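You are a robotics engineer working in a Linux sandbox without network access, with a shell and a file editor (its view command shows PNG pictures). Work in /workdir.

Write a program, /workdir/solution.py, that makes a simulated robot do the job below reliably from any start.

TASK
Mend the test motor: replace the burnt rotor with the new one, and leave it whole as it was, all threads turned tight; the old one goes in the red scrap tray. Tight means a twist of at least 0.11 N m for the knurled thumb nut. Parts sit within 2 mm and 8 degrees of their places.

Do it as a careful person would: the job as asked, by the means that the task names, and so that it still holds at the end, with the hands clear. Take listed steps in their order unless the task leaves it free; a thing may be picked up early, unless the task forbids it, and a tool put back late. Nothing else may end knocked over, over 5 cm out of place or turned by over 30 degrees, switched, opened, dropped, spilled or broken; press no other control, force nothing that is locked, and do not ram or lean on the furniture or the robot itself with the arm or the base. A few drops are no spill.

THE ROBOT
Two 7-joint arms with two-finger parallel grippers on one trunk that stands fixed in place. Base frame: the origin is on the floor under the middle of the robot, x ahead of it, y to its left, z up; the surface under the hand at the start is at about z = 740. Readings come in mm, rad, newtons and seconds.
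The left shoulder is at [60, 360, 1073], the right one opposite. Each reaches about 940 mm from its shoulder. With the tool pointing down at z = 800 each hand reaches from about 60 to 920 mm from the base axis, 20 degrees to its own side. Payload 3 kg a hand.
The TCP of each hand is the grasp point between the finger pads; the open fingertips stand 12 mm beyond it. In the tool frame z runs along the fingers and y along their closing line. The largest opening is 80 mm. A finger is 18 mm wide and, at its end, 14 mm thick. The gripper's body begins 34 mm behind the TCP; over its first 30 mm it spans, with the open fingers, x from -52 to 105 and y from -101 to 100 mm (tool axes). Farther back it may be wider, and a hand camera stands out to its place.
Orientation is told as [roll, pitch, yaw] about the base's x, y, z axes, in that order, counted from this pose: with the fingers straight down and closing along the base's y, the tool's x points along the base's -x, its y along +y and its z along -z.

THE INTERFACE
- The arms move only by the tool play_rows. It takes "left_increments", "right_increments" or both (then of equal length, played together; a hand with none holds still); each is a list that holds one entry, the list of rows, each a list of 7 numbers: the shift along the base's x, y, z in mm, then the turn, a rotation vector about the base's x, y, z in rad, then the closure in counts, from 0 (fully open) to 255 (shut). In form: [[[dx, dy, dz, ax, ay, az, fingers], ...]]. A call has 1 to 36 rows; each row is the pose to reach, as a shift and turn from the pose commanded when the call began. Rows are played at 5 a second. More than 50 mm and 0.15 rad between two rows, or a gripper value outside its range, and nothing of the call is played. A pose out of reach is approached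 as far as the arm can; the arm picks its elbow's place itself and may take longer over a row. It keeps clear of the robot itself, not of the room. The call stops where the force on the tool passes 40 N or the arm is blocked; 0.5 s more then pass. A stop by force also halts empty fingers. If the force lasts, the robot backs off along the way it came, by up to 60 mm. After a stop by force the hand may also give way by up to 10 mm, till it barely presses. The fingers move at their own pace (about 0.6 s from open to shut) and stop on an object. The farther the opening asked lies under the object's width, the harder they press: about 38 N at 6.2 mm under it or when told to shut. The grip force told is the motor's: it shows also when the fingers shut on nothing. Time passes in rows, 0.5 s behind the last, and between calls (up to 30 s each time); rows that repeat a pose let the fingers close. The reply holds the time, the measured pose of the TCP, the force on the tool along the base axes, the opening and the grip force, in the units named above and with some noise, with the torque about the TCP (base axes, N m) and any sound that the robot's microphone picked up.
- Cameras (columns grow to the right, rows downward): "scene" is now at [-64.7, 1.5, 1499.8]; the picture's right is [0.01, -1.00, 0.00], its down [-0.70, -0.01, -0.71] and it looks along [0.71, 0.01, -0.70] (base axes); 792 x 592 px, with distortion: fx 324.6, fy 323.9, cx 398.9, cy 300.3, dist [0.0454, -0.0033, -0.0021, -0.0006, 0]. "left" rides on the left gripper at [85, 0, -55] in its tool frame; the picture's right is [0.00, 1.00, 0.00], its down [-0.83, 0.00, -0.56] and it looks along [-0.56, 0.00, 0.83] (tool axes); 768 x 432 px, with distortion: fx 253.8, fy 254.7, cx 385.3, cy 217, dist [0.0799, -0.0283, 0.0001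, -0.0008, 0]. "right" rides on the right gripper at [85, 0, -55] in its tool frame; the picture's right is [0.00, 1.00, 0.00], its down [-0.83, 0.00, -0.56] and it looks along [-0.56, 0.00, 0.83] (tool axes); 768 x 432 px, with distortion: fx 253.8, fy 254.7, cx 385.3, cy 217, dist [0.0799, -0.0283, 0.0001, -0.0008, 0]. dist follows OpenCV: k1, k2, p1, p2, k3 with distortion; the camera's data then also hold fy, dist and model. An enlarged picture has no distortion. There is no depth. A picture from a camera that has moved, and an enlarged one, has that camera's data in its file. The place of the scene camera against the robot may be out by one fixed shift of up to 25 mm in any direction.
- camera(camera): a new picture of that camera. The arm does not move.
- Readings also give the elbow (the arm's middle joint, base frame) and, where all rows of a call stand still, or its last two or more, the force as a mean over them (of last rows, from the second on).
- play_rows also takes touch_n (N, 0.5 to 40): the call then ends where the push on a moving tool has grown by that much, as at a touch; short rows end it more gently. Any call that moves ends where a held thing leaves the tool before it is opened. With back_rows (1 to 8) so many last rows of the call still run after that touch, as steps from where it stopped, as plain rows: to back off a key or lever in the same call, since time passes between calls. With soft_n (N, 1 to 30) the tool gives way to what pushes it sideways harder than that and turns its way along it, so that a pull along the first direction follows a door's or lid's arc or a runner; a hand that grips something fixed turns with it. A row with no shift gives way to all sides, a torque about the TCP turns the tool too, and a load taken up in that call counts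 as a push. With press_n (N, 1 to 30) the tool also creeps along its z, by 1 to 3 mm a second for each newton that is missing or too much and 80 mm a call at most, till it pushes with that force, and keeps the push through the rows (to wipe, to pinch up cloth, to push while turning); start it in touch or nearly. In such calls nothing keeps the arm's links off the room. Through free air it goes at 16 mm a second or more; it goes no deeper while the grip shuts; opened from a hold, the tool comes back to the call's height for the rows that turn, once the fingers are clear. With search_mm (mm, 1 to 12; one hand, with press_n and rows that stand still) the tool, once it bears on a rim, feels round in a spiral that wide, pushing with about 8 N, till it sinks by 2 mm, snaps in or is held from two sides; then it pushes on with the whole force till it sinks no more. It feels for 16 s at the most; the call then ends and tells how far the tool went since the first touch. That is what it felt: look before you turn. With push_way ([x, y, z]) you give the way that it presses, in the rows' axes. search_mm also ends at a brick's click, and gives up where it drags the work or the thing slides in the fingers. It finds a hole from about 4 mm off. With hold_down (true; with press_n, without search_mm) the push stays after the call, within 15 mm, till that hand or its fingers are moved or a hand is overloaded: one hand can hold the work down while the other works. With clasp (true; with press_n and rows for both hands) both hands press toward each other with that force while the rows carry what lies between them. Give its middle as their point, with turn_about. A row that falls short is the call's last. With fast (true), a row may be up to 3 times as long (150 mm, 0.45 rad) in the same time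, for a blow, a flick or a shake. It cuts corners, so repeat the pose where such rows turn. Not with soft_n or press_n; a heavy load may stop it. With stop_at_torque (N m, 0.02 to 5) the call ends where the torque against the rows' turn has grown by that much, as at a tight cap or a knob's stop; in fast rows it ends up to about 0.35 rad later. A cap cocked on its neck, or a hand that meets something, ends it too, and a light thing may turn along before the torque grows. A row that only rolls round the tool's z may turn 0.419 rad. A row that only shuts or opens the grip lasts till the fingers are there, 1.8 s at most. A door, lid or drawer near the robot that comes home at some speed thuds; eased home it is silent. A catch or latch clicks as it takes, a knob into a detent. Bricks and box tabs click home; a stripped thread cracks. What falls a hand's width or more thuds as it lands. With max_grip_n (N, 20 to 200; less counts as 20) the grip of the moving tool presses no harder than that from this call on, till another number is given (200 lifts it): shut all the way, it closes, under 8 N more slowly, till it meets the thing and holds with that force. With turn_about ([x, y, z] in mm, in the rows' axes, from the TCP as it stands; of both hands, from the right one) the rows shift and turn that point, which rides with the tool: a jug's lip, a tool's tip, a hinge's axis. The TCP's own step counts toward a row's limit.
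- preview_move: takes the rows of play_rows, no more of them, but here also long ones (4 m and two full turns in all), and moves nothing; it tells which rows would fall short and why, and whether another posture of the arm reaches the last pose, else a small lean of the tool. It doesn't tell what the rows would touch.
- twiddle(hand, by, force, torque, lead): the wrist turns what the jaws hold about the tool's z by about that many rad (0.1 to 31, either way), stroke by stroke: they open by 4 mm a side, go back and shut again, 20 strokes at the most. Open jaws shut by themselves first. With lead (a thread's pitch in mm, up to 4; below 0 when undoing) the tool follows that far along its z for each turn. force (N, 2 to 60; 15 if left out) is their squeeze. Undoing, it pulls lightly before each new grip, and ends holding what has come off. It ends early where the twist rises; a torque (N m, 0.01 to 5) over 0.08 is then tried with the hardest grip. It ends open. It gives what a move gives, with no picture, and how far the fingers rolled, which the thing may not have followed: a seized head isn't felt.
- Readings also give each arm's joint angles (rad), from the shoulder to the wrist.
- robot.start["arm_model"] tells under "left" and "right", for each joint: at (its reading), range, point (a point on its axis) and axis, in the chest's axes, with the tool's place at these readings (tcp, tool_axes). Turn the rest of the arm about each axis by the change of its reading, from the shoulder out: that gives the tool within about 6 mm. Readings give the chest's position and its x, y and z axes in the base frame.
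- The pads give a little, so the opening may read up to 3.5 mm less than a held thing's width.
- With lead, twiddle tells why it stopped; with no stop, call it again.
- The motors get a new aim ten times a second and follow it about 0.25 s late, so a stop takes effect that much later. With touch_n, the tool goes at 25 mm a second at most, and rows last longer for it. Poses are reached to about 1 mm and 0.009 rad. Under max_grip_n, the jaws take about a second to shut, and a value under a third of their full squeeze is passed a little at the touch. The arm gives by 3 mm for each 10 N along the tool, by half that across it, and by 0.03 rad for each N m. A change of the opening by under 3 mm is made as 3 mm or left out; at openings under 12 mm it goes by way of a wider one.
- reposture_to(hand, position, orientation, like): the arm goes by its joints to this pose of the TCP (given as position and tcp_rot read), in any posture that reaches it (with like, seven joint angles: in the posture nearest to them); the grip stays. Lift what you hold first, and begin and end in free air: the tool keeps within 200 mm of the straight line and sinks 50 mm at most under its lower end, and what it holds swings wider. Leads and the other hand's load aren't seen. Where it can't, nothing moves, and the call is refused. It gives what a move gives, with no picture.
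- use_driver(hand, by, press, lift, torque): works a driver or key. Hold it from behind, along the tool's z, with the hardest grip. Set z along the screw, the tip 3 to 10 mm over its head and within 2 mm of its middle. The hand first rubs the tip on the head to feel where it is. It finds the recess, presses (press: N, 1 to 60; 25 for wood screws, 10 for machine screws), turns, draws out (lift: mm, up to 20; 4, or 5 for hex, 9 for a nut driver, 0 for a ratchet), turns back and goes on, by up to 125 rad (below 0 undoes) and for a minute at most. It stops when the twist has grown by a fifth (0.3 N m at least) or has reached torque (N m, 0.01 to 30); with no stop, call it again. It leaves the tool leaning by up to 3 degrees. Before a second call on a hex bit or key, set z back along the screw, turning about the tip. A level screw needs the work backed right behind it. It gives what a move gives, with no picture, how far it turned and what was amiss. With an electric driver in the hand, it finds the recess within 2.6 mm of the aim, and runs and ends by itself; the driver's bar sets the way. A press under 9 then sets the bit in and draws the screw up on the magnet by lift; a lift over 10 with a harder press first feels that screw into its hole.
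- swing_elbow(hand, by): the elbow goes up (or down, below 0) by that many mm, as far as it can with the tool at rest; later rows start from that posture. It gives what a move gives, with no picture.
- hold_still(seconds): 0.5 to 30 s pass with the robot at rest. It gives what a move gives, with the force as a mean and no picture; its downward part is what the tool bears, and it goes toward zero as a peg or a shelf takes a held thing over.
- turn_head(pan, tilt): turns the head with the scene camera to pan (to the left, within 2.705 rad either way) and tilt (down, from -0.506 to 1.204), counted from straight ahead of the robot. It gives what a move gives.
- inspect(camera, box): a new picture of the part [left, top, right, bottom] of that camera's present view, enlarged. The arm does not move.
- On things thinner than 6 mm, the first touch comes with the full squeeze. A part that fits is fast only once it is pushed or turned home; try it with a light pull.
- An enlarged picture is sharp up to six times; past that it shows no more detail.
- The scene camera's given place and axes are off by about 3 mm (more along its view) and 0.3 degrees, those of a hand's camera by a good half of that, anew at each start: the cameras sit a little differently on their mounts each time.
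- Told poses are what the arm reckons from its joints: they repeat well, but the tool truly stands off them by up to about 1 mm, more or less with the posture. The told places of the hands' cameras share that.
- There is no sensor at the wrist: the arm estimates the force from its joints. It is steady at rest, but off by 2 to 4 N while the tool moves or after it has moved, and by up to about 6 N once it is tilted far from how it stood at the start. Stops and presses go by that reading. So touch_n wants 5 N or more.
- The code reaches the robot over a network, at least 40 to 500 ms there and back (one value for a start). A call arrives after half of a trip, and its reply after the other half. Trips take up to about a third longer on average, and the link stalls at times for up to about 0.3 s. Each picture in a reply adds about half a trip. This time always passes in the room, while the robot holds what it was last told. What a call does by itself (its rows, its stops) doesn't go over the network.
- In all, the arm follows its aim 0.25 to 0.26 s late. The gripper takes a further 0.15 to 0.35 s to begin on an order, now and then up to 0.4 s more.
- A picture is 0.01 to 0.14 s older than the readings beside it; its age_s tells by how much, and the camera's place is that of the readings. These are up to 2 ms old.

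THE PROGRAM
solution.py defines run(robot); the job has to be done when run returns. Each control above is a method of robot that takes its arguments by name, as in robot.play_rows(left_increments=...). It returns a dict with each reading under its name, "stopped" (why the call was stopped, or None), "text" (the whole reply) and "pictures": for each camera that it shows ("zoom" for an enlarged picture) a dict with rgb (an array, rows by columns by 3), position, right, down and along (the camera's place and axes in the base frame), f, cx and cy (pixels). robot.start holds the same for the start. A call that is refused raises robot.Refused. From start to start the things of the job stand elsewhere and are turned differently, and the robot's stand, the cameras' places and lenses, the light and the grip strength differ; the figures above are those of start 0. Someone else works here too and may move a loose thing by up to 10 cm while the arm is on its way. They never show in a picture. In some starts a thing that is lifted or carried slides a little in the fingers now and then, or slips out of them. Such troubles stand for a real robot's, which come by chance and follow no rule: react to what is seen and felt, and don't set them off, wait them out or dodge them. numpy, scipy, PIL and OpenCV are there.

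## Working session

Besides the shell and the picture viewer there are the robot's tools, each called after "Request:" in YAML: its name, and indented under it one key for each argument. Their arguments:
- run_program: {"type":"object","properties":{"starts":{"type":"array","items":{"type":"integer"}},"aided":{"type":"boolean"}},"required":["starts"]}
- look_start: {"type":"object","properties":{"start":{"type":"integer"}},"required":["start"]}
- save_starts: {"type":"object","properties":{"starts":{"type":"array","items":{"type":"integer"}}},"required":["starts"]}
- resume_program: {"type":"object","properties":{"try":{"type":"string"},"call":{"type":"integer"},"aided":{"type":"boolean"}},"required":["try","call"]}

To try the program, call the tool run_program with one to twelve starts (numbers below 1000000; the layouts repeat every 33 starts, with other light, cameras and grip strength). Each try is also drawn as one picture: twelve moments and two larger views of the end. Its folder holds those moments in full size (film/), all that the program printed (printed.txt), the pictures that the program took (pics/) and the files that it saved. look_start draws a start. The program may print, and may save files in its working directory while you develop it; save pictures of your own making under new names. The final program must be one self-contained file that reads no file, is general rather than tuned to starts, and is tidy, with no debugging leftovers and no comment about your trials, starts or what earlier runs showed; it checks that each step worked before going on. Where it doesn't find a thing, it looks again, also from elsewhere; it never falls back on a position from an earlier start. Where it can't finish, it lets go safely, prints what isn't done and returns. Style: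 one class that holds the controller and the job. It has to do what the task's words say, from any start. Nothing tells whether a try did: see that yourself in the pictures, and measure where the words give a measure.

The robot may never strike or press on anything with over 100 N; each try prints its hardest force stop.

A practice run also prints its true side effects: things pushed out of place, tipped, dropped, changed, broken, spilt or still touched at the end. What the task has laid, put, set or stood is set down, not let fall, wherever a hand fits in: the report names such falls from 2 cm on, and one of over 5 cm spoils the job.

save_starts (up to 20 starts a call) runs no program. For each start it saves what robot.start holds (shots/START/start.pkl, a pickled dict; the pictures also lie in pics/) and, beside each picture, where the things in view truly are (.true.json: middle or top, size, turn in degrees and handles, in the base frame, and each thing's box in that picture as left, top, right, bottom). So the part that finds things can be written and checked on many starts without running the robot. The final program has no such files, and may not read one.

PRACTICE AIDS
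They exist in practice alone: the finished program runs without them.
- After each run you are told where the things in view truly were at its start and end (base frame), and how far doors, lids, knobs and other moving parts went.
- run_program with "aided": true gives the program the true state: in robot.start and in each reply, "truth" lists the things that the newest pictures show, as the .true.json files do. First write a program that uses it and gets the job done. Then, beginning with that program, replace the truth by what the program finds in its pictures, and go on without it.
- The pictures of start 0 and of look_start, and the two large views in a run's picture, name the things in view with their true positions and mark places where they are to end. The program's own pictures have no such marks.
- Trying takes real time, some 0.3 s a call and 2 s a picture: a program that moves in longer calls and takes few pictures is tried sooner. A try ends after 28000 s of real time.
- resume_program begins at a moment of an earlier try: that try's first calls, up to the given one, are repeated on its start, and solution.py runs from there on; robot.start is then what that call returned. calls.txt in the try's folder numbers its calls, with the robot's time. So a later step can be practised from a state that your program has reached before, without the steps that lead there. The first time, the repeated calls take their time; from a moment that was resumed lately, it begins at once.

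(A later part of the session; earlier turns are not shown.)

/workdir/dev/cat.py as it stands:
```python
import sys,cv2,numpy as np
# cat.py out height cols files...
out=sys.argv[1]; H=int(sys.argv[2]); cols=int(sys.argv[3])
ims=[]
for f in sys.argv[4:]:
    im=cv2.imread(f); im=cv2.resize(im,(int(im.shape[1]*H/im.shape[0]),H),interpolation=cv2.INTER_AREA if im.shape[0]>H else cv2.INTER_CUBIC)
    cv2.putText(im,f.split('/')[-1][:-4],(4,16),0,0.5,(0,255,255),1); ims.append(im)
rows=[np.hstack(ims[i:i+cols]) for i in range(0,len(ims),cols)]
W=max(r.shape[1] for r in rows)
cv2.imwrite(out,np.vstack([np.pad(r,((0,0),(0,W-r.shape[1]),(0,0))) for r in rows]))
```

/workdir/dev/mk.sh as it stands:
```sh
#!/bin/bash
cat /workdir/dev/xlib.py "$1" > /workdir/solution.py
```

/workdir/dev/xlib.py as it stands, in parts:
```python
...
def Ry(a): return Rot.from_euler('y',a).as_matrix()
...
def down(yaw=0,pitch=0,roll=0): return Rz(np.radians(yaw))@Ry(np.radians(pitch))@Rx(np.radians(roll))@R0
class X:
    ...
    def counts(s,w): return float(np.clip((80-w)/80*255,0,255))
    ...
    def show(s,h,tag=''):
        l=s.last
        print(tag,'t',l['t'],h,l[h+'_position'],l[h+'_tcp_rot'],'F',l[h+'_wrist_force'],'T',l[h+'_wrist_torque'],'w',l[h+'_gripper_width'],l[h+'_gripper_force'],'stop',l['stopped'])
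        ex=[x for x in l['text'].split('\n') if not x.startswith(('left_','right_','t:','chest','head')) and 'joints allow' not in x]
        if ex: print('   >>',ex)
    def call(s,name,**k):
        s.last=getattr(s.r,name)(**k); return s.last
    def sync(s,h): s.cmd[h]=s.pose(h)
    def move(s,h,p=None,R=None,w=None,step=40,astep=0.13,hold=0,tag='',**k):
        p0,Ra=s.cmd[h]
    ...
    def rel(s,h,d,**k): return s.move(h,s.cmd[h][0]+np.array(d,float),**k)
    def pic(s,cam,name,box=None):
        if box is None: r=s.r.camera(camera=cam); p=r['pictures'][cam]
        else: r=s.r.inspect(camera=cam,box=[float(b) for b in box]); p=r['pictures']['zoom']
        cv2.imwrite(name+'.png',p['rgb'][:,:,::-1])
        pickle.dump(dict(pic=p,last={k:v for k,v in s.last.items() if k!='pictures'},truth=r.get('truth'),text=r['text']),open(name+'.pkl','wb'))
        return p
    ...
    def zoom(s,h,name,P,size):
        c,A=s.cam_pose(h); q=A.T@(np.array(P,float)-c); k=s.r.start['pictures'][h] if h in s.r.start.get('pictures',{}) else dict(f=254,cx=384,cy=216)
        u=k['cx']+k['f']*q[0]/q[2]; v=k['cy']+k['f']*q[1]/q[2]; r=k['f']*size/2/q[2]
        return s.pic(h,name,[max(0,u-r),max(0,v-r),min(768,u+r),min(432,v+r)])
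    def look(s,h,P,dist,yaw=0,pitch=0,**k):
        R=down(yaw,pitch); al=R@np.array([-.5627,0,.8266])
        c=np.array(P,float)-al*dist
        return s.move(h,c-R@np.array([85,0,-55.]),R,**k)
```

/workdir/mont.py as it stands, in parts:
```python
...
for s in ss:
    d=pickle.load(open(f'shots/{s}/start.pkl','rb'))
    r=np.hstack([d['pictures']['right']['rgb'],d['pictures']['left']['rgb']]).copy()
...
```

View /workdir/pics/v.png

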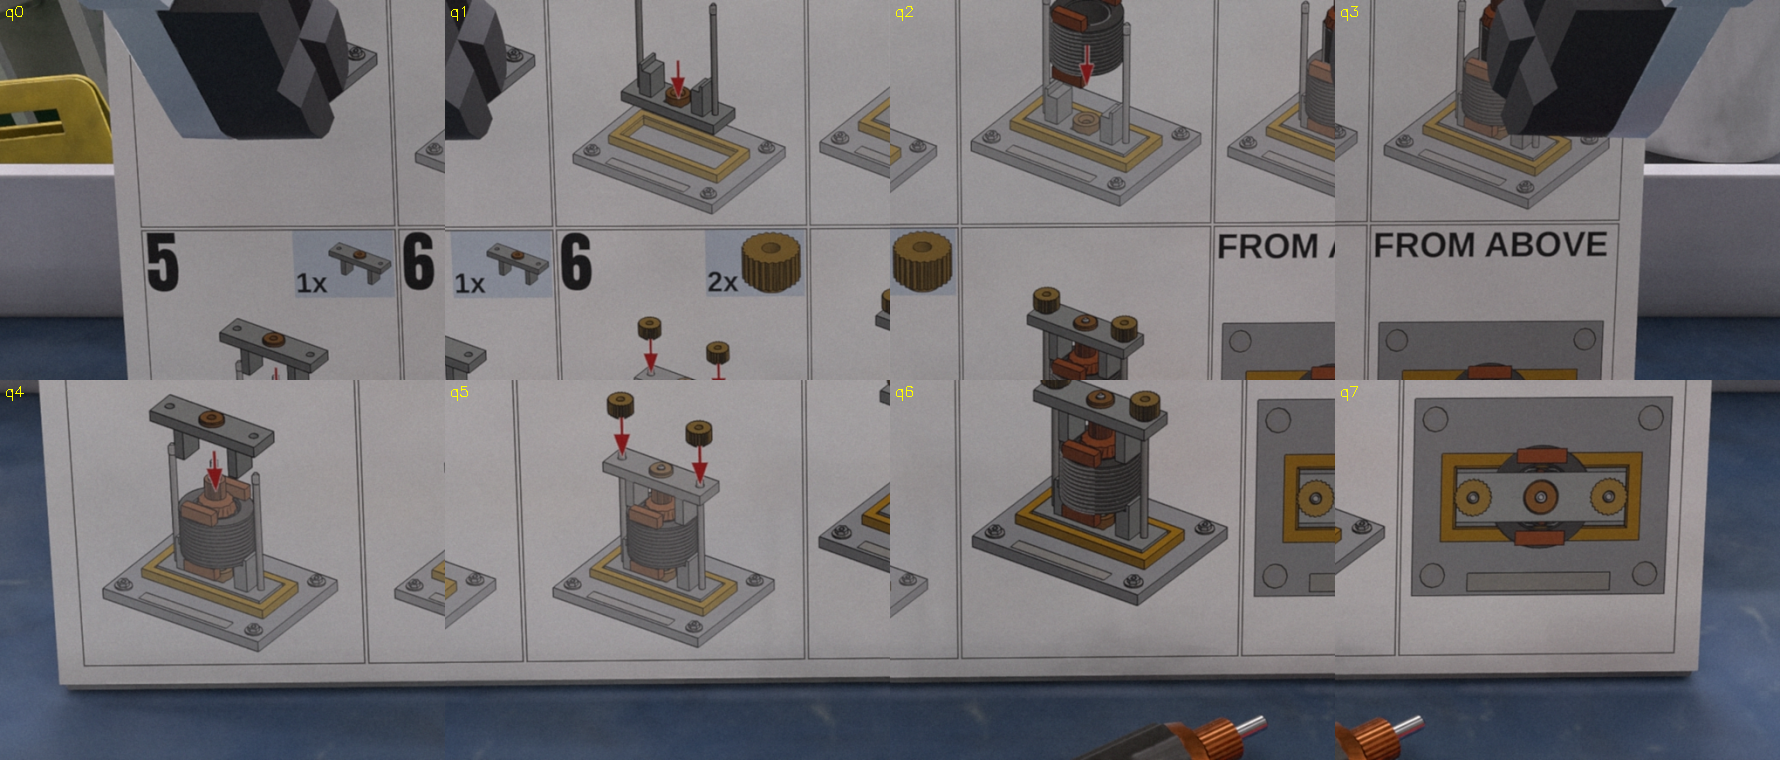

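View /workdir/pics/w.png

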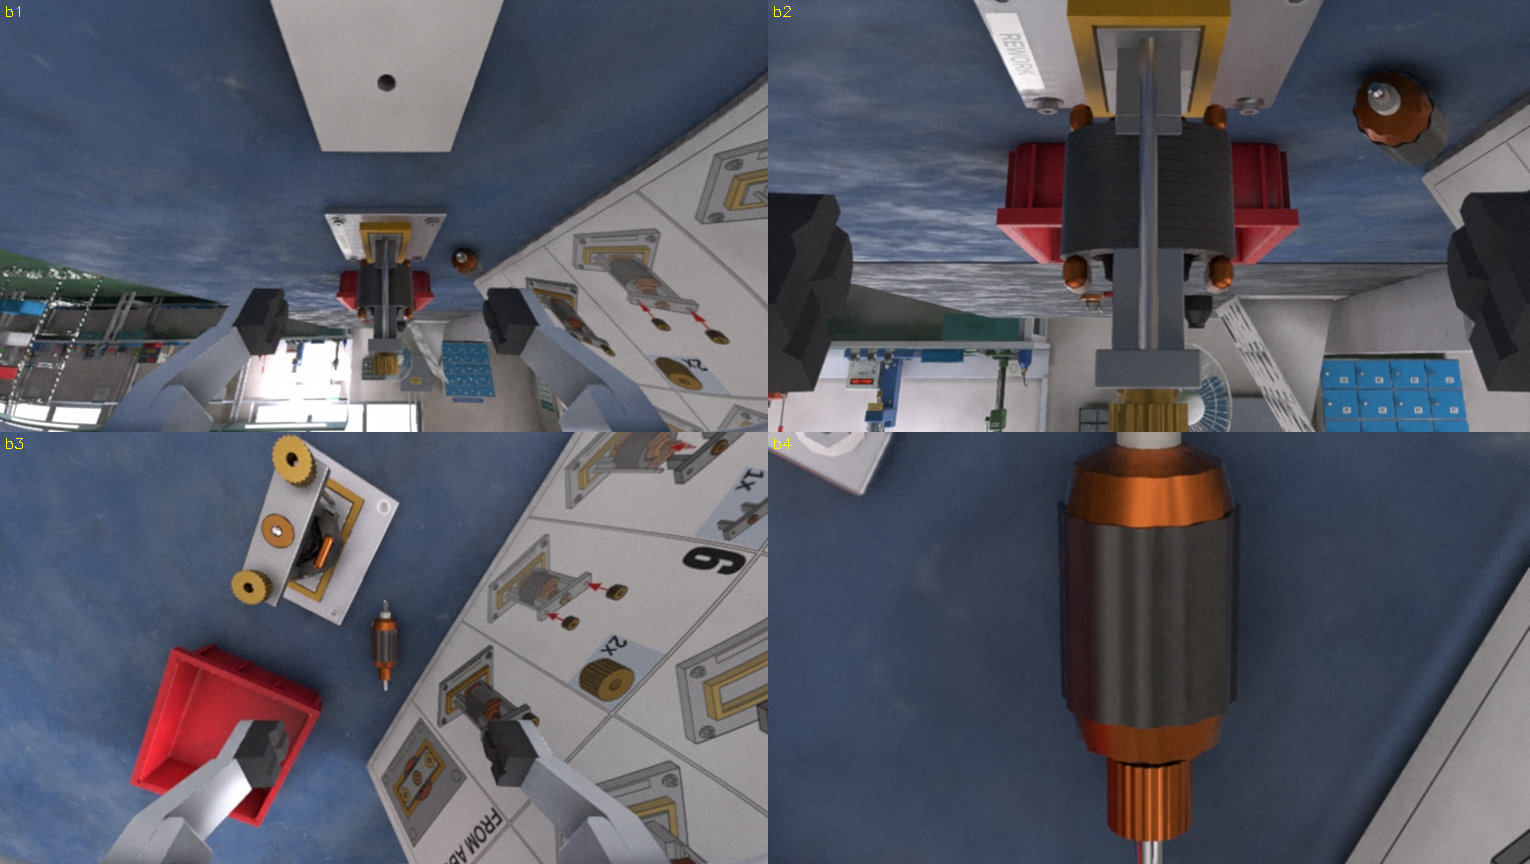

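```bash
cd /workdir/dev; cat > e3.py <<'E'
def run(robot):
    x=X(robot); h='right'
    x.move(h,[720,-200,1080])
    # left hand shows its fingers to the right camera
    x.move('left',[720,100,1100],down(0))
    x.move('left',[720,20,1100],down(0,0,-90))
    x.move(h,[720,-160,1130],down(90,-30))
    x.pic(h,'c0')
    x.zoom(h,'c1',[720,20,1100],110)
    x.move('left',[720,20,1100],Ry(np.radians(50))@down(0,0,-90))
    x.zoom(h,'c2',[720,20,1100],110)
    x.move('left',[720,20,1100],Ry(np.radians(90))@down(0,0,-90),w=20)
    x.zoom(h,'c3',[720,20,1100],60)
    x.move('left',[720,20,1100],down(0,0,-90))
    x.move('left',[720,60,1080],down(0,0,0))
    x.zoom(h,'c4',[720,60,1100],110)
    x.move('left',[720,60,1080],down(-90,0,0))
    x.zoom(h,'c5',[720,60,1100],80)
    x.pic(h,'c6')
    x.move('left',[650,300,1100],down(0,0,0),w=80)
    x.move(h,[720,-153,1000],down(90,0))
    x.look(h,[621,-62,754],260,yaw=28,pitch=20)
    x.zoom(h,'c7',[621,-62,754],70)
    x.move(h,[720,-153,1000],down(0,0))
    x.move(h,[720,-153,880],down(0,0),w=30)
    x.zoom(h,'c8',[720,-153,850],50)
    x.move(h,[720,-153,858],step=10)
    x.zoom(h,'c9',[720,-153,850],50)
    for i in range(4):
        x.call('twiddle',hand=h,by=-12,lead=-1.0,force=30,torque=0.5); x.show(h); x.sync(h)
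        x.zoom(h,'d%d'%i,[720,-153,850],50)
        print([ (t['name'],t['centre'],t['yaw']) for t in x.last['truth'] if 'nut' in t['name']])
        if x.last[h+'_gripper_force']>3: break
E
./mk.sh e3.py
```

```text
(no output)
```

Request:
run_program:
  starts: [0]
  aided: true

```text
start 0: the program ran to its end; ended at 223 s after 33 calls; force stops 0; side effects: mr nut0 is still touched; picture: runs/007_start0/film.png
truly, at the start (base frame, mm): motor frame middle [720.0, -120.0, 798.0], turned 90.0 degrees; field stator middle [720.0, -120.0, 793.0], turned 90.0 degrees; new rotor middle [621.0, -62.0, 754.0], turned 28.0 degrees; bearing bridge middle [720.0, -120.0, 827.0], turned 90.0 degrees; knurled thumb nut middle [720.0, -153.0, 848.0], turned 90.0 degrees; knurled thumb nut middle [720.0, -87.0, 848.0], turned 90.0 degrees; burnt rotor middle [720.0, -120.0, 798.0], turned 90.0 degrees; red scrap tray top [720.0, 105.0, 743.0], turned 90.0 degrees; rotor holder middle [720.0, -300.0, 748.0], turned 90.0 degrees; leaflet middle [474.0, -123.0, 873.0], turned 91.0 degrees; red scrap tray middle [720.0, 105.0, 760.0], turned 90.0 degrees
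truly, at the end (base frame, mm): motor frame middle [720.0, -120.0, 798.0], turned 90.0 degrees; field stator middle [720.0, -120.0, 793.0], turned 90.0 degrees; new rotor middle [621.0, -62.0, 754.0], turned 28.0 degrees; bearing bridge middle [720.0, -120.0, 827.0], turned 90.0 degrees; knurled thumb nut middle [720.0, -153.0, 858.0], turned 150.0 degrees; knurled thumb nut middle [720.0, -87.0, 848.0], turned 90.0 degrees; burnt rotor middle [720.0, -120.0, 798.0], turned 90.0 degrees; red scrap tray top [720.0, 105.0, 743.0], turned 90.0 degrees; rotor holder middle [720.0, -300.0, 748.0], turned 90.0 degrees; leaflet middle [474.0, -123.0, 873.0], turned 91.0 degrees; red scrap tray middle [720.0, 105.0, 760.0], turned 90.0 degrees
2] [-1.574, 0.878, 0.0] F [-1.0, -2.1, -0.4] T [-0.26, 0.31, 0.08] w 80.0 0.0 stop None
 t 14.5 left [720.1, 19.9, 1100.2] [1.639, 1.571, -3.072] F [-1.1, -2.2, 1.5] T [-0.06, 0.41, 0.2] w 19.5 0.0 stop None
 t 17.9 left [719.9, 19.9, 1100.0] [-1.571, -0.005, 0.0] F [-3.1, -1.3, -0.4] T [-0.28, 0.49, 0.28] w 19.5 0.1 stop None
 t 21.3 left [720.6, 59.6, 1080.4] [-0.002, -0.004, 0.002] F [0.0, 1.2, 0.4] T [0.03, -0.22, -0.18] w 19.5 0.0 stop None
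 t 24.8 left [719.8, 60.5, 1080.2] [0.0, 0.002, -1.575] F [-0.3, 1.2, -2.4] T [-0.03, -0.08, -0.21] w 19.5 0.0 stop None
 t 28.6 left [649.5, 300.1, 1099.7] [0.0, -0.004, 0.0] F [0.3, 0.8, -0.6] T [-0.09, -0.06, -0.12] w 79.8 0.1 stop None
 t 30.2 right [720.5, -153.4, 1000.7] [0.0, -0.004, 1.571] F [-0.3, 0.2, 1.0] T [-0.05, -0.05, 0.19] w 80.0 0.1 stop None
 t 32.7 right [618.1, -62.9, 925.5] [-0.002, 0.347, 0.487] F [1.5, 1.3, 1.1] T [0.03, 0.06, 0.04] w 80.0 0.0 stop None
 t 34.5 right [720.5, -152.4, 1000.2] [0.003, 0.004, -0.005] F [0.6, 0.3, 0.8] T [-0.05, -0.08, -0.15] w 80.0 0.2 stop None
 t 35.8 right [719.5, -152.6, 880.7] [0.002, -0.004, -0.003] F [0.8, 0.4, -0.2] T [-0.05, -0.02, 0.13] w 30.4 0.1 stop None
 t 37.3 right [720.1, -152.9, 858.3] [0.002, -0.004, -0.002] F [-1.1, -0.8, 1.7] T [0.07, 0.05, 0.15] w 30.4 0.0 stop None
 t 90.1 right [720.0, -154.0, 859.8] [0.0, 0.004, 2.578] F [0.4, 0.5, 0.4] T [-0.03, 0.07, 0.11] w 28.1 0.0 stop None
   >> ['fingers rolled: -12.008', 'strokes: 5']
[('knurled thumb nut', [720.0, -153.0, 850.0], 59.0), ('knurled thumb nut', [720.0, -87.0, 848.0], 90.0)]
 t 150.4 right [719.7, -154.5, 862.1] [-0.011, 0.016, 2.005] F [0.7, 1.3, 0.6] T [-0.04, 0.03, 0.07] w 28.1 0.0 stop None
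   >> ['fingers rolled: -12.008', 'strokes: 5']
[('knurled thumb nut', [720.0, -153.0, 851.0], 28.0), ('knurled thumb nut', [720.0, -87.0, 848.0], 90.0)]
 t 214.0 right [719.4, -153.9, 863.6] [-0.024, 0.014, 1.445] F [0.3, 1.4, 0.6] T [-0.23, 0.22, -0.05] w 28.1 0.0 stop None
   >> ['fingers rolled: -12.008', 'strokes: 6']
[('knurled thumb nut', [720.0, -153.0, 853.0], -1.0), ('knurled thumb nut', [720.0, -87.0, 848.0], 90.0)]
 t 223.1 right [719.5, -154.0, 868.7] [0.028, 0.0, -2.22] F [1.2, 0.5, -0.1] T [-0.02, 0.08, -0.06] w 17.0 25.9 stop it has come off its thread and is still held
   >> ['fingers rolled: -2.618', 'strokes: 2', 'stopped: it has come off its thread and is still held']
[('knurled thumb nut', [720.0, -153.0, 858.0], 150.0), ('knurled thumb nut', [720.0, -87.0, 848.0], 90.0)]
```

```bash
cd /workdir/runs/007_start0; python3 ../../dev/cat.py /workdir/pics/v.png 330 3 c1.png c2.png c3.png c4.png c5.png c7.png c8.png c9.png d3.png
```

```text
(no output)
```

View /workdir/pics/v.png

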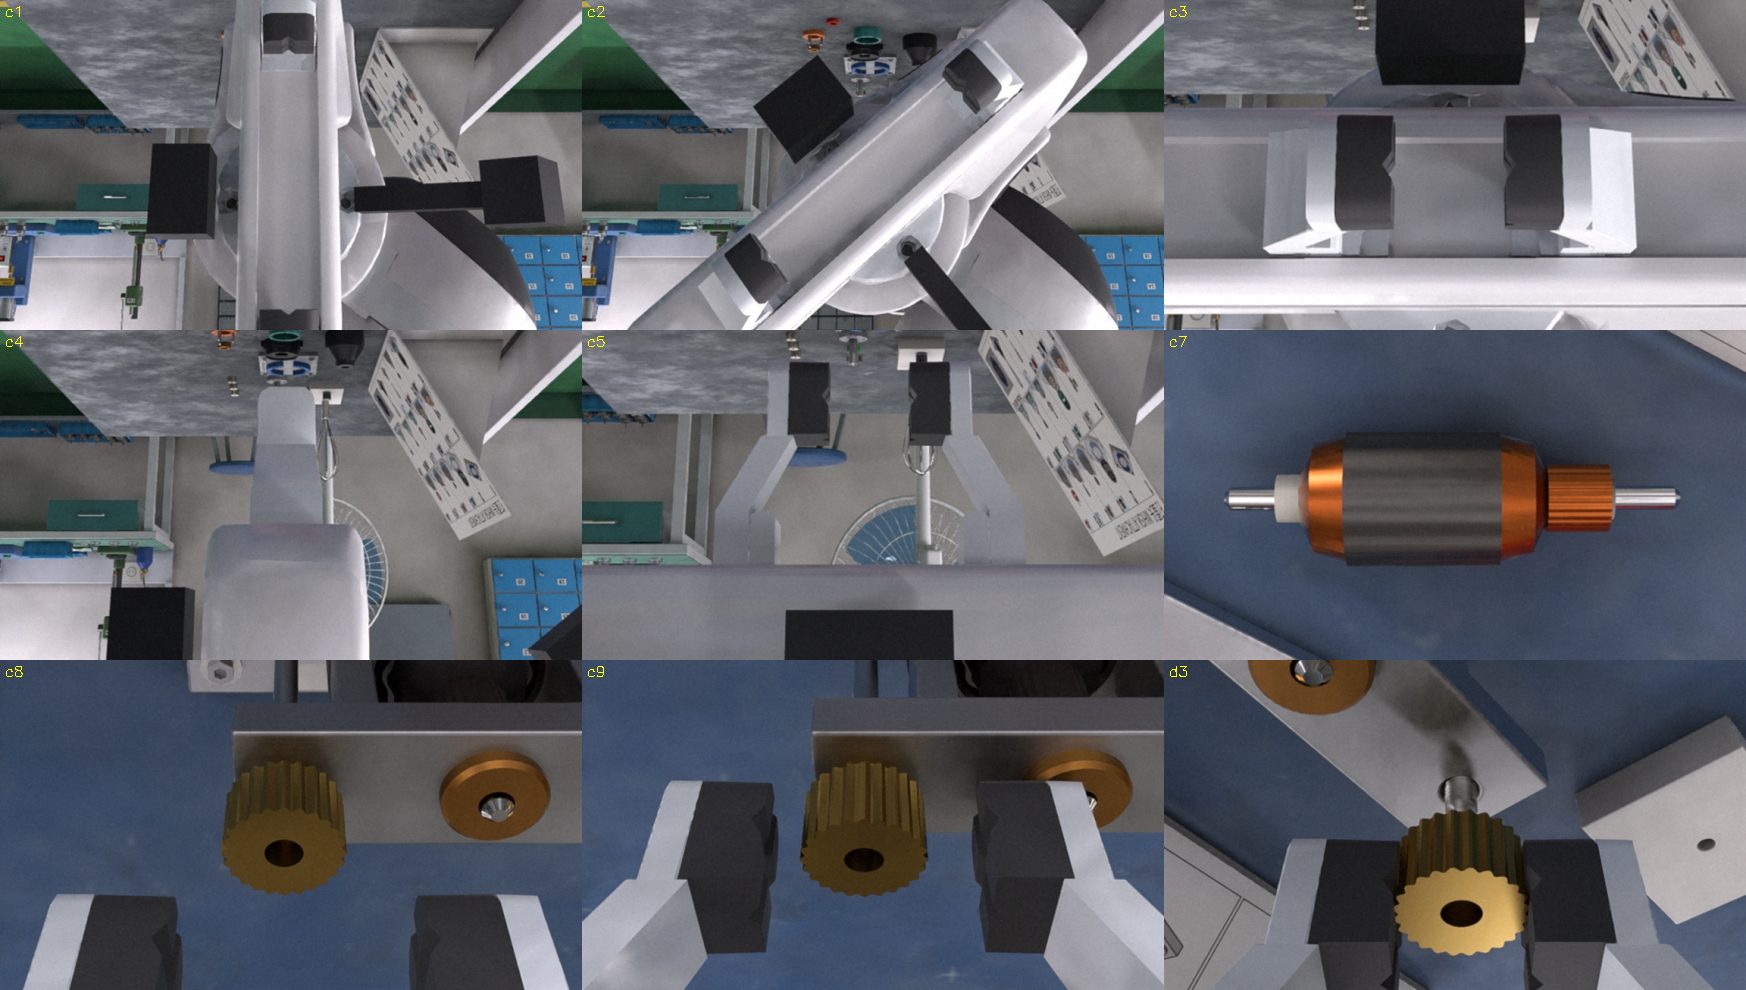

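```bash
cd /workdir/runs/007_start0; ls -l --time-style=full-iso | head -30; cat calls.txt | tail -12; cd /workdir; python3 - <<'E'
import pickle,cv2,numpy as np
ims=[]
for s in range(33):
    d=pickle.load(open(f'shots/{s}/start.pkl','rb'))
    im=cv2.resize(d['pictures']['right']['rgb'],(320,180),interpolation=cv2.INTER_AREA); cv2.putText(im,str(s),(3,15),0,0.5,(255,255,0),1); ims.append(im)
    p=d['pictures']; print(s,[ (p[c]['f'],p[c]['cx'],p[c]['cy'],p[c]['rgb'].shape[:2]) for c in ('left','right','scene')]) if s<5 else 0
ims+=[ims[0]*0]*3
cv2.imwrite('pics/v.png',np.vstack([np.hstack(ims[i:i+6]) for i in range(0,36,6)])[:,:,::-1])
E
```

```text
total 21848
-rw-r--r-- 1 agent agent 1000712 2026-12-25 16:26:12.443276510 +0000 c0.pkl
-rw-r--r-- 1 agent agent  530543 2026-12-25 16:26:12.439980040 +0000 c0.png
-rw-r--r-- 1 agent agent 1007556 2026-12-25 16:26:14.551229994 +0000 c1.pkl
-rw-r--r-- 1 agent agent  522897 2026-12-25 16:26:14.547980117 +0000 c1.png
-rw-r--r-- 1 agent agent 1007546 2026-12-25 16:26:18.154490849 +0000 c2.pkl
-rw-r--r-- 1 agent agent  514033 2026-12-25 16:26:18.151980248 +0000 c2.png
-rw-r--r-- 1 agent agent 1007548 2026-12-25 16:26:21.304491682 +0000 c3.pkl
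-rw-r--r-- 1 agent agent  469979 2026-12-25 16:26:21.299980363 +0000 c3.png
-rw-r--r-- 1 agent agent 1007554 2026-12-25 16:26:29.044951940 +0000 c4.pkl
-rw-r--r-- 1 agent agent  509978 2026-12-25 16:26:29.039980646 +0000 c4.png
-rw-r--r-- 1 agent agent 1007550 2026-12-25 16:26:33.820826056 +0000 c5.pkl
-rw-r--r-- 1 agent agent  501996 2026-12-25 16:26:33.815980821 +0000 c5.png
-rw-r--r-- 1 agent agent 1000706 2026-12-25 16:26:35.333082775 +0000 c6.pkl
-rw-r--r-- 1 agent agent  522955 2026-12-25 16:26:35.327980876 +0000 c6.png
-rw-r--r-- 1 agent agent 1007550 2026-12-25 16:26:44.793561252 +0000 c7.pkl
-rw-r--r-- 1 agent agent  431087 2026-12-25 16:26:44.791981222 +0000 c7.png
-rw-r--r-- 1 agent agent 1007562 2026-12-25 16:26:49.614607984 +0000 c8.pkl
-rw-r--r-- 1 agent agent  446242 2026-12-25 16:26:49.611981398 +0000 c8.png
-rw-r--r-- 1 agent agent 1007554 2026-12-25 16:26:52.458853065 +0000 c9.pkl
-rw-r--r-- 1 agent agent  453294 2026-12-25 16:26:52.455981502 +0000 c9.png
-rw-r--r-- 1 agent agent     615 1970-01-01 00:00:00.000000000 +0000 calls.txt
-rw-r--r-- 1 agent agent 1007660 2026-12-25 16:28:36.843985317 +0000 d0.pkl
-rw-r--r-- 1 agent agent  473874 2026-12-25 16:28:36.839985317 +0000 d0.png
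-rw-r--r-- 1 agent agent 1007663 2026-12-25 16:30:16.055999349 +0000 d1.pkl
-rw-r--r-- 1 agent agent  478961 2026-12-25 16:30:16.051988943 +0000 d1.png
-rw-r--r-- 1 agent agent 1007664 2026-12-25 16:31:51.363992427 +0000 d2.pkl
-rw-r--r-- 1 agent agent  481055 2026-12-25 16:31:51.359992427 +0000 d2.png
-rw-r--r-- 1 agent agent 1007590 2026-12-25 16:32:09.925848702 +0000 d3.pkl
-rw-r--r-- 1 agent agent  472248 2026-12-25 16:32:09.923993105 +0000 d3.png
22 35.8 s play_rows
23 36.0 s inspect
24 37.3 s play_rows
25 37.5 s inspect
26 90.1 s twiddle
27 90.2 s inspect
28 150.4 s twiddle
29 150.5 s inspect
30 214.0 s twiddle
31 214.1 s inspect
32 223.1 s twiddle
33 223.2 s inspect
0 [(253.8, 385.3, 217.0, (432, 768)), (253.8, 385.3, 217.0, (432, 768)), (324.6, 398.9, 300.3, (592, 792))]
1 [(253.8, 385.3, 217.0, (432, 768)), (253.8, 385.3, 217.0, (432, 768)), (378.9, 398.9, 300.3, (592, 792))]
2 [(253.8, 385.3, 217.0, (432, 768)), (253.8, 385.3, 217.0, (432, 768)), (381.6, 398.9, 300.3, (592, 792))]
3 [(253.8, 385.3, 217.0, (432, 768)), (253.8, 385.3, 217.0, (432, 768)), (403.8, 398.9, 300.3, (592, 792))]
4 [(253.8, 385.3, 217.0, (432, 768)), (253.8, 385.3, 217.0, (432, 768)), (294.2, 398.9, 300.3, (592, 792))]
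```

View /workdir/pics/v.png

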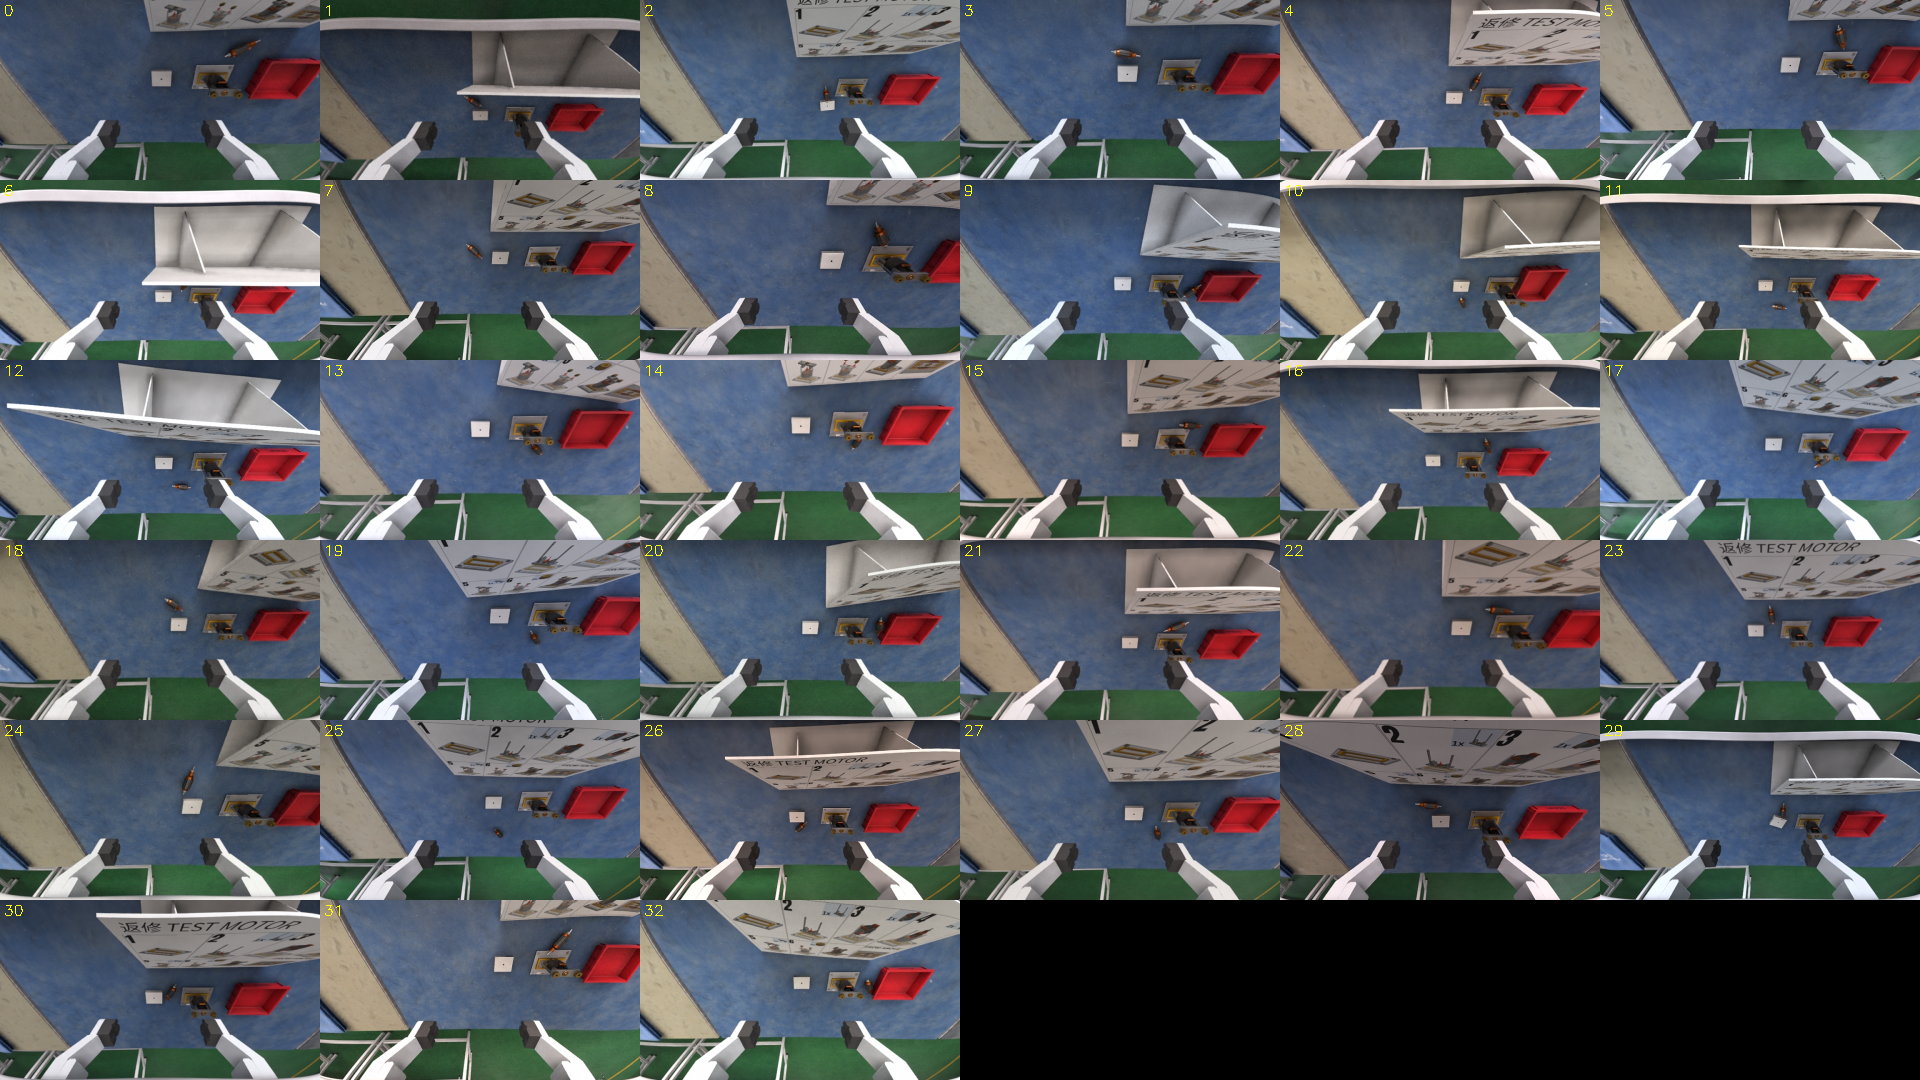

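```bash
cd /workdir/dev; python3 - <<'E'
s=open('xlib.py').read()
s=s.replace("s.last=getattr(s.r,name)(**k); return s.last","""s.last=getattr(s.r,name)(**k)
        with open('log.pkl','ab') as f: pickle.dump((name,k,{a:b for a,b in s.last.items() if a!='pictures'}),f)
        return s.last""")
s+='''
    def truth(s,*names):
        r=s.r.camera(camera='right')
        print('   truth',[(t['name'],t['centre'],t['yaw'],t.get('tilt')) for t in r.get('truth',[]) if 'centre' in t and any(n in t['name'] for n in names)])
    def roll(s,h,a,pre=None,post=None,dz=0,**k):
        # a about the tool z (down)
        p,R=s.cmd[h]; ax=R[:,2]; n=int(np.ceil(abs(a)/0.41)); rows=[]
        if pre is not None: s.g[h]=s.counts(pre); rows.append([0,0,0,0,0,0,s.g[h]])
        for i in range(1,n+1): rows.append([0,0,dz*i/n,*map(float,ax*a*i/n),s.g[h]])
        if post is not None: rows.append(list(rows[-1])); s.g[h]=s.counts(post); rows.append(rows[-1][:6]+[s.g[h]])
        s.call('play_rows',**{h+'_increments':[rows]},**k)
        if s.last['stopped']: s.sync(h)
        else: s.cmd[h]=(p+[0,0,dz],Rot.from_rotvec(ax*a).as_matrix()@R)
        s.show(h,'roll'); print('      q7',s.last[h+'_joint angles'][6])
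'''
open('xlib.py','w').write(s)
E
cat > e4.py <<'E'
def run(robot):
    x=X(robot); h='right'
    x.move(h,[720,-200,1080])
    for k,y in enumerate((-153,-87)):
        x.move(h,[720,y,900],down(0,0),w=28)
        q7=x.last[h+'_joint angles'][6]
        x.roll(h,1.85-q7)
        x.move(h,[720,y,859],step=15)
        for i in range(6):
            x.roll(h,-5.2,pre=10,post=26,dz=0.66)
            x.roll(h,5.2)
        x.truth('nut','frame')
        x.call('twiddle',hand=h,by=-15,lead=-0.8,force=30); x.show(h); x.sync(h); x.g[h]=x.counts(10)
        x.truth('nut','frame')
        x.rel(h,[0,0,20])
        x.zoom(h,'n%d'%k,[720,y,860],50)
        x.move(h,[780+50*k,-400,880],down(0))
        x.move(h,[780+50*k,-400,765])
        x.move(h,[780+50*k,-400,750],touch_n=5,step=3)
        x.move(h,w=30)
        x.rel(h,[0,0,130])
        x.truth('nut')
    x.move(h,[720,-120,900],down(90),w=45)
    x.zoom(h,'e0',[720,-120,840],80)
    x.move(h,[720,-120,842],step=15)
    x.move(h,w=0)
    x.zoom(h,'e1',[720,-120,840],80)
    x.move(h,[720,-120,900],step=5)
    x.zoom(h,'e2',[720,-120,870],120)
    x.truth('bridge','frame','stator','burnt')
    x.move(h,[860,-280,900])
    x.move(h,[860,-280,785])
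    x.move(h,[860,-280,765],touch_n=5,step=3)
    x.move(h,w=45)
    x.rel(h,[0,0,130])
    x.truth('bridge')
    x.move(h,[720,-120,900],down(90),w=80)
    x.zoom(h,'e3',[720,-120,820],100)
    x.move(h,[720,-120,900],down(0))
    x.zoom(h,'e4',[720,-120,820],100)
E
./mk.sh e4.py
```

```text
(no output)
```

Request:
run_program:
  starts: [0]
  aided: true

```text
start 0: the program ran to its end; ended at 181 s after 71 calls; force stops 1, the hardest at 56 N; side effects: none; picture: runs/008_start0/film.png
truly, at the start (base frame, mm): motor frame middle [720.0, -120.0, 798.0], turned 90.0 degrees; field stator middle [720.0, -120.0, 793.0], turned 90.0 degrees; new rotor middle [621.0, -62.0, 754.0], turned 28.0 degrees; bearing bridge middle [720.0, -120.0, 827.0], turned 90.0 degrees; knurled thumb nut middle [720.0, -153.0, 848.0], turned 90.0 degrees; knurled thumb nut middle [720.0, -87.0, 848.0], turned 90.0 degrees; burnt rotor middle [720.0, -120.0, 798.0], turned 90.0 degrees; red scrap tray top [720.0, 105.0, 743.0], turned 90.0 degrees; rotor holder middle [720.0, -300.0, 748.0], turned 90.0 degrees; leaflet middle [474.0, -123.0, 873.0], turned 91.0 degrees; red scrap tray middle [720.0, 105.0, 760.0], turned 90.0 degrees
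truly, at the end (base frame, mm): motor frame middle [860.0, -267.0, 790.0], turned 90.0 degrees; field stator middle [860.0, -267.0, 785.0], turned 91.0 degrees; new rotor middle [621.0, -62.0, 754.0], turned 28.0 degrees; bearing bridge middle [860.0, -268.0, 820.0], turned 89.0 degrees; knurled thumb nut middle [734.0, -212.0, 746.0], turned -121.0 degrees; knurled thumb nut middle [860.0, -234.0, 840.0], turned 90.0 degrees; burnt rotor middle [860.0, -267.0, 790.0], turned 90.0 degrees; red scrap tray top [720.0, 105.0, 743.0], turned 90.0 degrees; rotor holder middle [720.0, -300.0, 748.0], turned 90.0 degrees; leaflet middle [478.0, -81.0, 873.0], turned 90.0 degrees; red scrap tray middle [720.0, 105.0, 760.0], turned 90.0 degrees
0.6, 0.1, 0.3] T [-0.14, 0.17, -0.06] w 44.9 0.0 stop None
 t 161.0 right [719.7, -120.0, 841.8] [-0.002, 0.0, 1.571] F [1.0, 0.9, 1.1] T [-0.05, -0.06, 0.27] w 44.9 0.1 stop None
 t 162.3 right [719.8, -120.3, 841.9] [-0.002, 0.0, 1.571] F [1.6, 0.8, 1.0] T [-0.03, -0.05, 0.22] w 23.7 37.9 stop None
 t 165.7 right [719.8, -120.7, 899.7] [-0.002, 0.0, 1.571] F [0.5, 0.2, -4.5] T [-0.14, 0.08, -0.02] w 23.7 37.8 stop None
   truth [('motor frame', [720.0, -113.0, 851.0], 91.0, 10), ('field stator', [720.0, -112.0, 846.0], 91.0, 10), ('bearing bridge', [720.0, -120.0, 885.0], 90.0, 1), ('burnt rotor', [720.0, -113.0, 852.0], 91.0, 10)]
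 t 168.1 right [860.0, -281.3, 898.9] [-0.002, -0.002, 1.571] F [1.2, 1.1, -3.4] T [-0.17, 0.09, -0.01] w 23.7 38.2 stop None
 t 169.7 right [862.8, -270.7, 830.2] [-0.023, -0.003, 1.576] F [-0.2, 0.9, -1.5] T [-0.34, 0.08, 0.22] w 23.7 37.6 stop stopped in row 3 (right hand): the force on the tool passed its limit at 56 N (the readings are from after the stop); the commanded pose is now the measured one
   >> ['stops so far: 1, the hardest at 56 N', 'stopped in row 3 (right hand): the force on the tool passed its limit at 56 N (the readings are from after the stop); the commanded pose is now the measured one']
 t 170.9 right [863.4, -271.4, 830.0] [-0.021, -0.003, 1.575] F [-0.2, 0.6, -2.7] T [0.03, -0.08, 0.08] w 23.7 38.1 stop stopped in row 3 (right hand): the force on the tool changed by as much as was asked; the commanded pose now lies on the row's line, as far along as the tool got
   >> ['stops so far: 1, the hardest at 56 N', "stopped in row 3 (right hand): the force on the tool changed by as much as was asked; the commanded pose now lies on the row's line, as far along as the tool got"]
 t 172.2 right [863.5, -272.1, 830.0] [-0.021, -0.003, 1.576] F [0.8, 1.2, 0.2] T [-0.05, 0.03, 0.04] w 44.7 0.1 stop None
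   >> ['stops so far: 1, the hardest at 56 N']
 t 174.2 right [860.2, -271.0, 960.6] [-0.024, -0.005, 1.576] F [1.6, 1.5, -0.2] T [-0.13, 0.22, -0.07] w 44.7 0.0 stop None
   >> ['stops so far: 1, the hardest at 56 N']
   truth [('bearing bridge', [860.0, -268.0, 820.0], 89.0, 2)]
 t 176.6 right [716.1, -119.2, 900.6] [-0.016, 0.004, 1.569] F [1.2, 1.3, -0.2] T [-0.2, -0.01, 0.22] w 79.8 0.1 stop None
   >> ['stops so far: 1, the hardest at 56 N']
 t 180.1 right [716.1, -118.7, 901.2] [-0.007, 0.0, -0.003] F [0.2, 0.7, 0.2] T [-0.06, 0.13, -0.01] w 79.8 0.1 stop None
   >> ['stops so far: 1, the hardest at 56 N']
```

```bash
cd /workdir/runs/008_start0; grep -v q7 printed.txt | cut -c1-260 | awk 'NR<=6 || (NR>=14 && NR<=36) || (NR>=44 && NR<=62)'
```

```text
 t 1.4 right [720.2, -199.4, 1080.4] [-0.002, 0.002, -0.003] F [0.2, 0.1, 1.0] T [-0.07, -0.12, 0.07] w 80.0 0.0 stop None
 t 3.1 right [719.9, -153.2, 900.2] [-0.002, -0.002, -0.003] F [0.6, -0.1, 0.3] T [0.07, 0.09, 0.13] w 27.5 0.1 stop None
roll t 4.5 right [719.9, -152.9, 899.8] [0.002, 0.004, -1.518] F [0.5, -0.4, 0.0] T [0.23, 0.11, 0.07] w 27.5 0.0 stop None
 t 5.8 right [720.2, -152.9, 859.4] [0.002, 0.004, -1.509] F [2.2, 0.3, 0.0] T [0.06, 0.14, 0.24] w 27.5 0.0 stop None
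roll t 10.5 right [719.7, -152.9, 859.5] [0.0, 0.0, -2.594] F [0.0, 0.8, 0.3] T [-0.07, 0.13, 0.18] w 26.0 0.0 stop None
roll t 14.0 right [720.5, -153.4, 859.3] [0.0, 0.0, -1.511] F [0.4, -0.2, 0.1] T [-0.03, 0.12, 0.11] w 26.0 0.1 stop None
roll t 46.9 right [720.4, -153.7, 862.3] [0.0, 0.002, -1.52] F [-0.2, 0.5, 0.9] T [-0.13, -0.18, -0.05] w 25.8 0.2 stop None
roll t 51.9 right [719.8, -153.0, 863.3] [0.003, 0.0, -2.594] F [0.1, 0.7, 1.4] T [-0.12, -0.02, 0.27] w 25.8 0.0 stop None
roll t 55.1 right [720.0, -152.3, 863.4] [0.002, 0.004, -1.515] F [0.5, 1.0, 0.2] T [-0.13, -0.19, 0.17] w 25.8 0.0 stop None
   truth [('motor frame', [720.0, -120.0, 798.0], 90.0, 0), ('knurled thumb nut', [720.0, -153.0, 852.0], 75.0, 0), ('knurled thumb nut', [720.0, -87.0, 848.0], 90.0, 0)]
 t 79.2 right [720.3, -153.8, 869.5] [0.002, -0.003, -2.382] F [1.3, 0.3, -0.9] T [0.07, 0.26, -0.02] w 16.8 26.6 stop it has come off its thread and is still held
   >> ['fingers rolled: -8.552', 'strokes: 3', 'stopped: it has come off its thread and is still held']
   truth [('motor frame', [720.0, -120.0, 798.0], 90.0, 0), ('knurled thumb nut', [720.0, -153.0, 859.0], -153.0, 0), ('knurled thumb nut', [720.0, -87.0, 848.0], 90.0, 0)]
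 t 80.3 right [720.5, -154.1, 888.7] [0.002, -0.003, -2.382] F [0.3, 1.5, -0.8] T [-0.23, -0.08, 0.11] w 16.8 26.9 stop None
 t 82.5 right [735.5, -213.5, 887.0] [0.0, -0.003, -1.815] F [0.5, -0.6, 0.8] T [0.02, 0.09, 0.01] w 16.8 26.8 stop None
   >> ['right hand out of reach, approached as far as the arm can: row 5 (row 5: joint 7 at its end (1 is at the shoulder); short by 6.0 mm and 0.07 rad)']
 t 83.8 right [734.5, -212.6, 781.9] [0.0, -0.003, -1.815] F [0.4, 1.0, -0.4] T [-0.03, 0.09, 0.18] w 16.8 26.6 stop None
   >> ['right hand out of reach, approached as far as the arm can: row 3 (row 3: joint 7 at its end (1 is at the shoulder); short by 10.0 mm and 0.0 rad)']
 t 85.4 right [734.0, -212.6, 766.4] [-0.002, -0.003, -1.815] F [1.0, 1.0, 0.1] T [-0.04, 0.2, 0.24] w 16.8 26.3 stop None
 t 86.6 right [734.1, -212.7, 766.6] [0.0, -0.003, -1.815] F [1.1, 1.0, 0.3] T [-0.04, 0.2, 0.24] w 29.8 0.1 stop None
 t 88.1 right [734.1, -212.5, 896.6] [0.0, -0.002, -1.815] F [0.5, 0.5, -0.3] T [-0.14, -0.05, 0.03] w 29.8 0.0 stop None
   truth [('knurled thumb nut', [734.0, -212.0, 746.0], -121.0, 0), ('knurled thumb nut', [720.0, -87.0, 848.0], 90.0, 0)]
 t 90.3 right [686.6, 33.6, 914.6] [0.007, -0.002, -1.815] F [-0.9, -0.1, -0.6] T [0.02, -0.04, -0.08] w 26.9 0.1 stop None
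   >> ['right hand out of reach, approached as far as the arm can: row 7 (row 7: the arm would meet the other arm; short by 30.0 mm and 0.0 rad)', 'the right forearm leant on something, up to 18 N']
roll t 93.6 right [687.7, 32.2, 912.1] [0.005, -0.006, -0.799] F [1.1, -0.5, 0.2] T [0.02, 0.24, 0.05] w 26.9 0.1 stop None
   >> ['the right forearm leant on something, up to 27 N']
 t 94.9 right [687.0, 32.1, 870.9] [0.004, -0.005, -0.789] F [0.0, 0.4, 0.4] T [-0.09, -0.09, 0.05] w 26.9 0.1 stop None
roll t 99.5 right [687.1, 32.0, 872.1] [0.0, -0.002, -1.878] F [0.6, 0.8, 0.1] T [0.05, 0.07, -0.01] w 25.8 0.0 stop None
   >> ['the right forearm leant on something, up to 13 N']
roll t 131.2 right [687.5, 32.0, 874.8] [0.002, -0.002, -1.875] F [0.1, 0.0, -0.5] T [-0.01, 0.03, 0.12] w 26.0 0.0 stop None
roll t 134.4 right [687.6, 32.2, 874.7] [0.002, -0.009, -0.798] F [0.3, 0.8, -0.2] T [-0.06, -0.07, 0.02] w 26.0 0.0 stop None
roll t 138.9 right [687.4, 31.9, 875.6] [0.002, -0.002, -1.874] F [0.0, 0.7, 0.7] T [-0.12, 0.14, 0.09] w 26.0 0.1 stop None
roll t 142.1 right [687.1, 32.1, 875.1] [0.0, -0.009, -0.798] F [1.0, -0.1, 0.1] T [0.01, 0.05, 0.16] w 26.0 0.0 stop None
   truth [('motor frame', [720.0, -120.0, 798.0], 90.0, 0), ('knurled thumb nut', [734.0, -212.0, 746.0], -121.0, 0), ('knurled thumb nut', [720.0, -87.0, 848.0], 90.0, 0)]
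 t 145.1 right [687.4, 31.8, 875.4] [0.002, -0.007, -0.79] F [0.4, 0.4, 0.2] T [-0.1, -0.02, 0.15] w 0.0 29.0 stop the jaws are shut, and hold nothing
   >> ['fingers rolled: 0.0', 'strokes: 0', 'stopped: the jaws are shut, and hold nothing']
   truth [('motor frame', [720.0, -120.0, 798.0], 90.0, 0), ('knurled thumb nut', [734.0, -212.0, 746.0], -121.0, 0), ('knurled thumb nut', [720.0, -87.0, 848.0], 90.0, 0)]
 t 146.8 right [687.2, 32.2, 895.1] [0.0, -0.007, -0.79] F [0.2, -0.5, 0.2] T [0.03, 0.05, 0.09] w 10.1 0.1 stop None
 t 150.1 right [829.5, -400.2, 879.7] [0.007, 0.007, 0.0] F [-0.6, 0.9, 0.0] T [-0.17, 0.04, 0.18] w 10.1 0.0 stop None
 t 151.3 right [829.8, -400.1, 765.0] [0.002, 0.005, -0.003] F [0.0, 0.9, 1.2] T [-0.27, 0.08, -0.07] w 10.1 0.0 stop None
 t 153.2 right [830.1, -399.5, 752.5] [0.002, 0.005, -0.003] F [0.8, 0.6, 0.8] T [-0.05, 0.16, 0.11] w 10.1 0.0 stop stopped in row 5 (right hand): the force on the tool changed by as much as was asked; the commanded pose now lies on the row's line, as far alo
   >> ["stopped in row 5 (right hand): the force on the tool changed by as much as was asked; the commanded pose now lies on the row's line, as far along as the tool got"]
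 t 154.3 right [830.0, -399.6, 752.5] [0.002, 0.003, -0.003] F [0.9, 0.5, 0.7] T [-0.06, 0.16, 0.14] w 29.8 0.0 stop None
 t 155.9 right [830.1, -400.0, 883.0] [0.002, 0.003, -0.003] F [1.0, 0.5, 0.9] T [-0.01, 0.04, 0.06] w 29.8 0.0 stop None
   truth [('knurled thumb nut', [734.0, -212.0, 746.0], -121.0, 0), ('knurled thumb nut', [720.0, -87.0, 848.0], 90.0, 0)]
 t 159.3 right [720.0, -121.1, 900.1] [-0.004, 0.0, 1.573] F [0.6, 0.1, 0.3] T [-0.14, 0.17, -0.06] w 44.9 0.0 stop None
 t 161.0 right [719.7, -120.0, 841.8] [-0.002, 0.0, 1.571] F [1.0, 0.9, 1.1] T [-0.05, -0.06, 0.27] w 44.9 0.1 stop None
 t 162.3 right [719.8, -120.3, 841.9] [-0.002, 0.0, 1.571] F [1.6, 0.8, 1.0] T [-0.03, -0.05, 0.22] w 23.7 37.9 stop None
```

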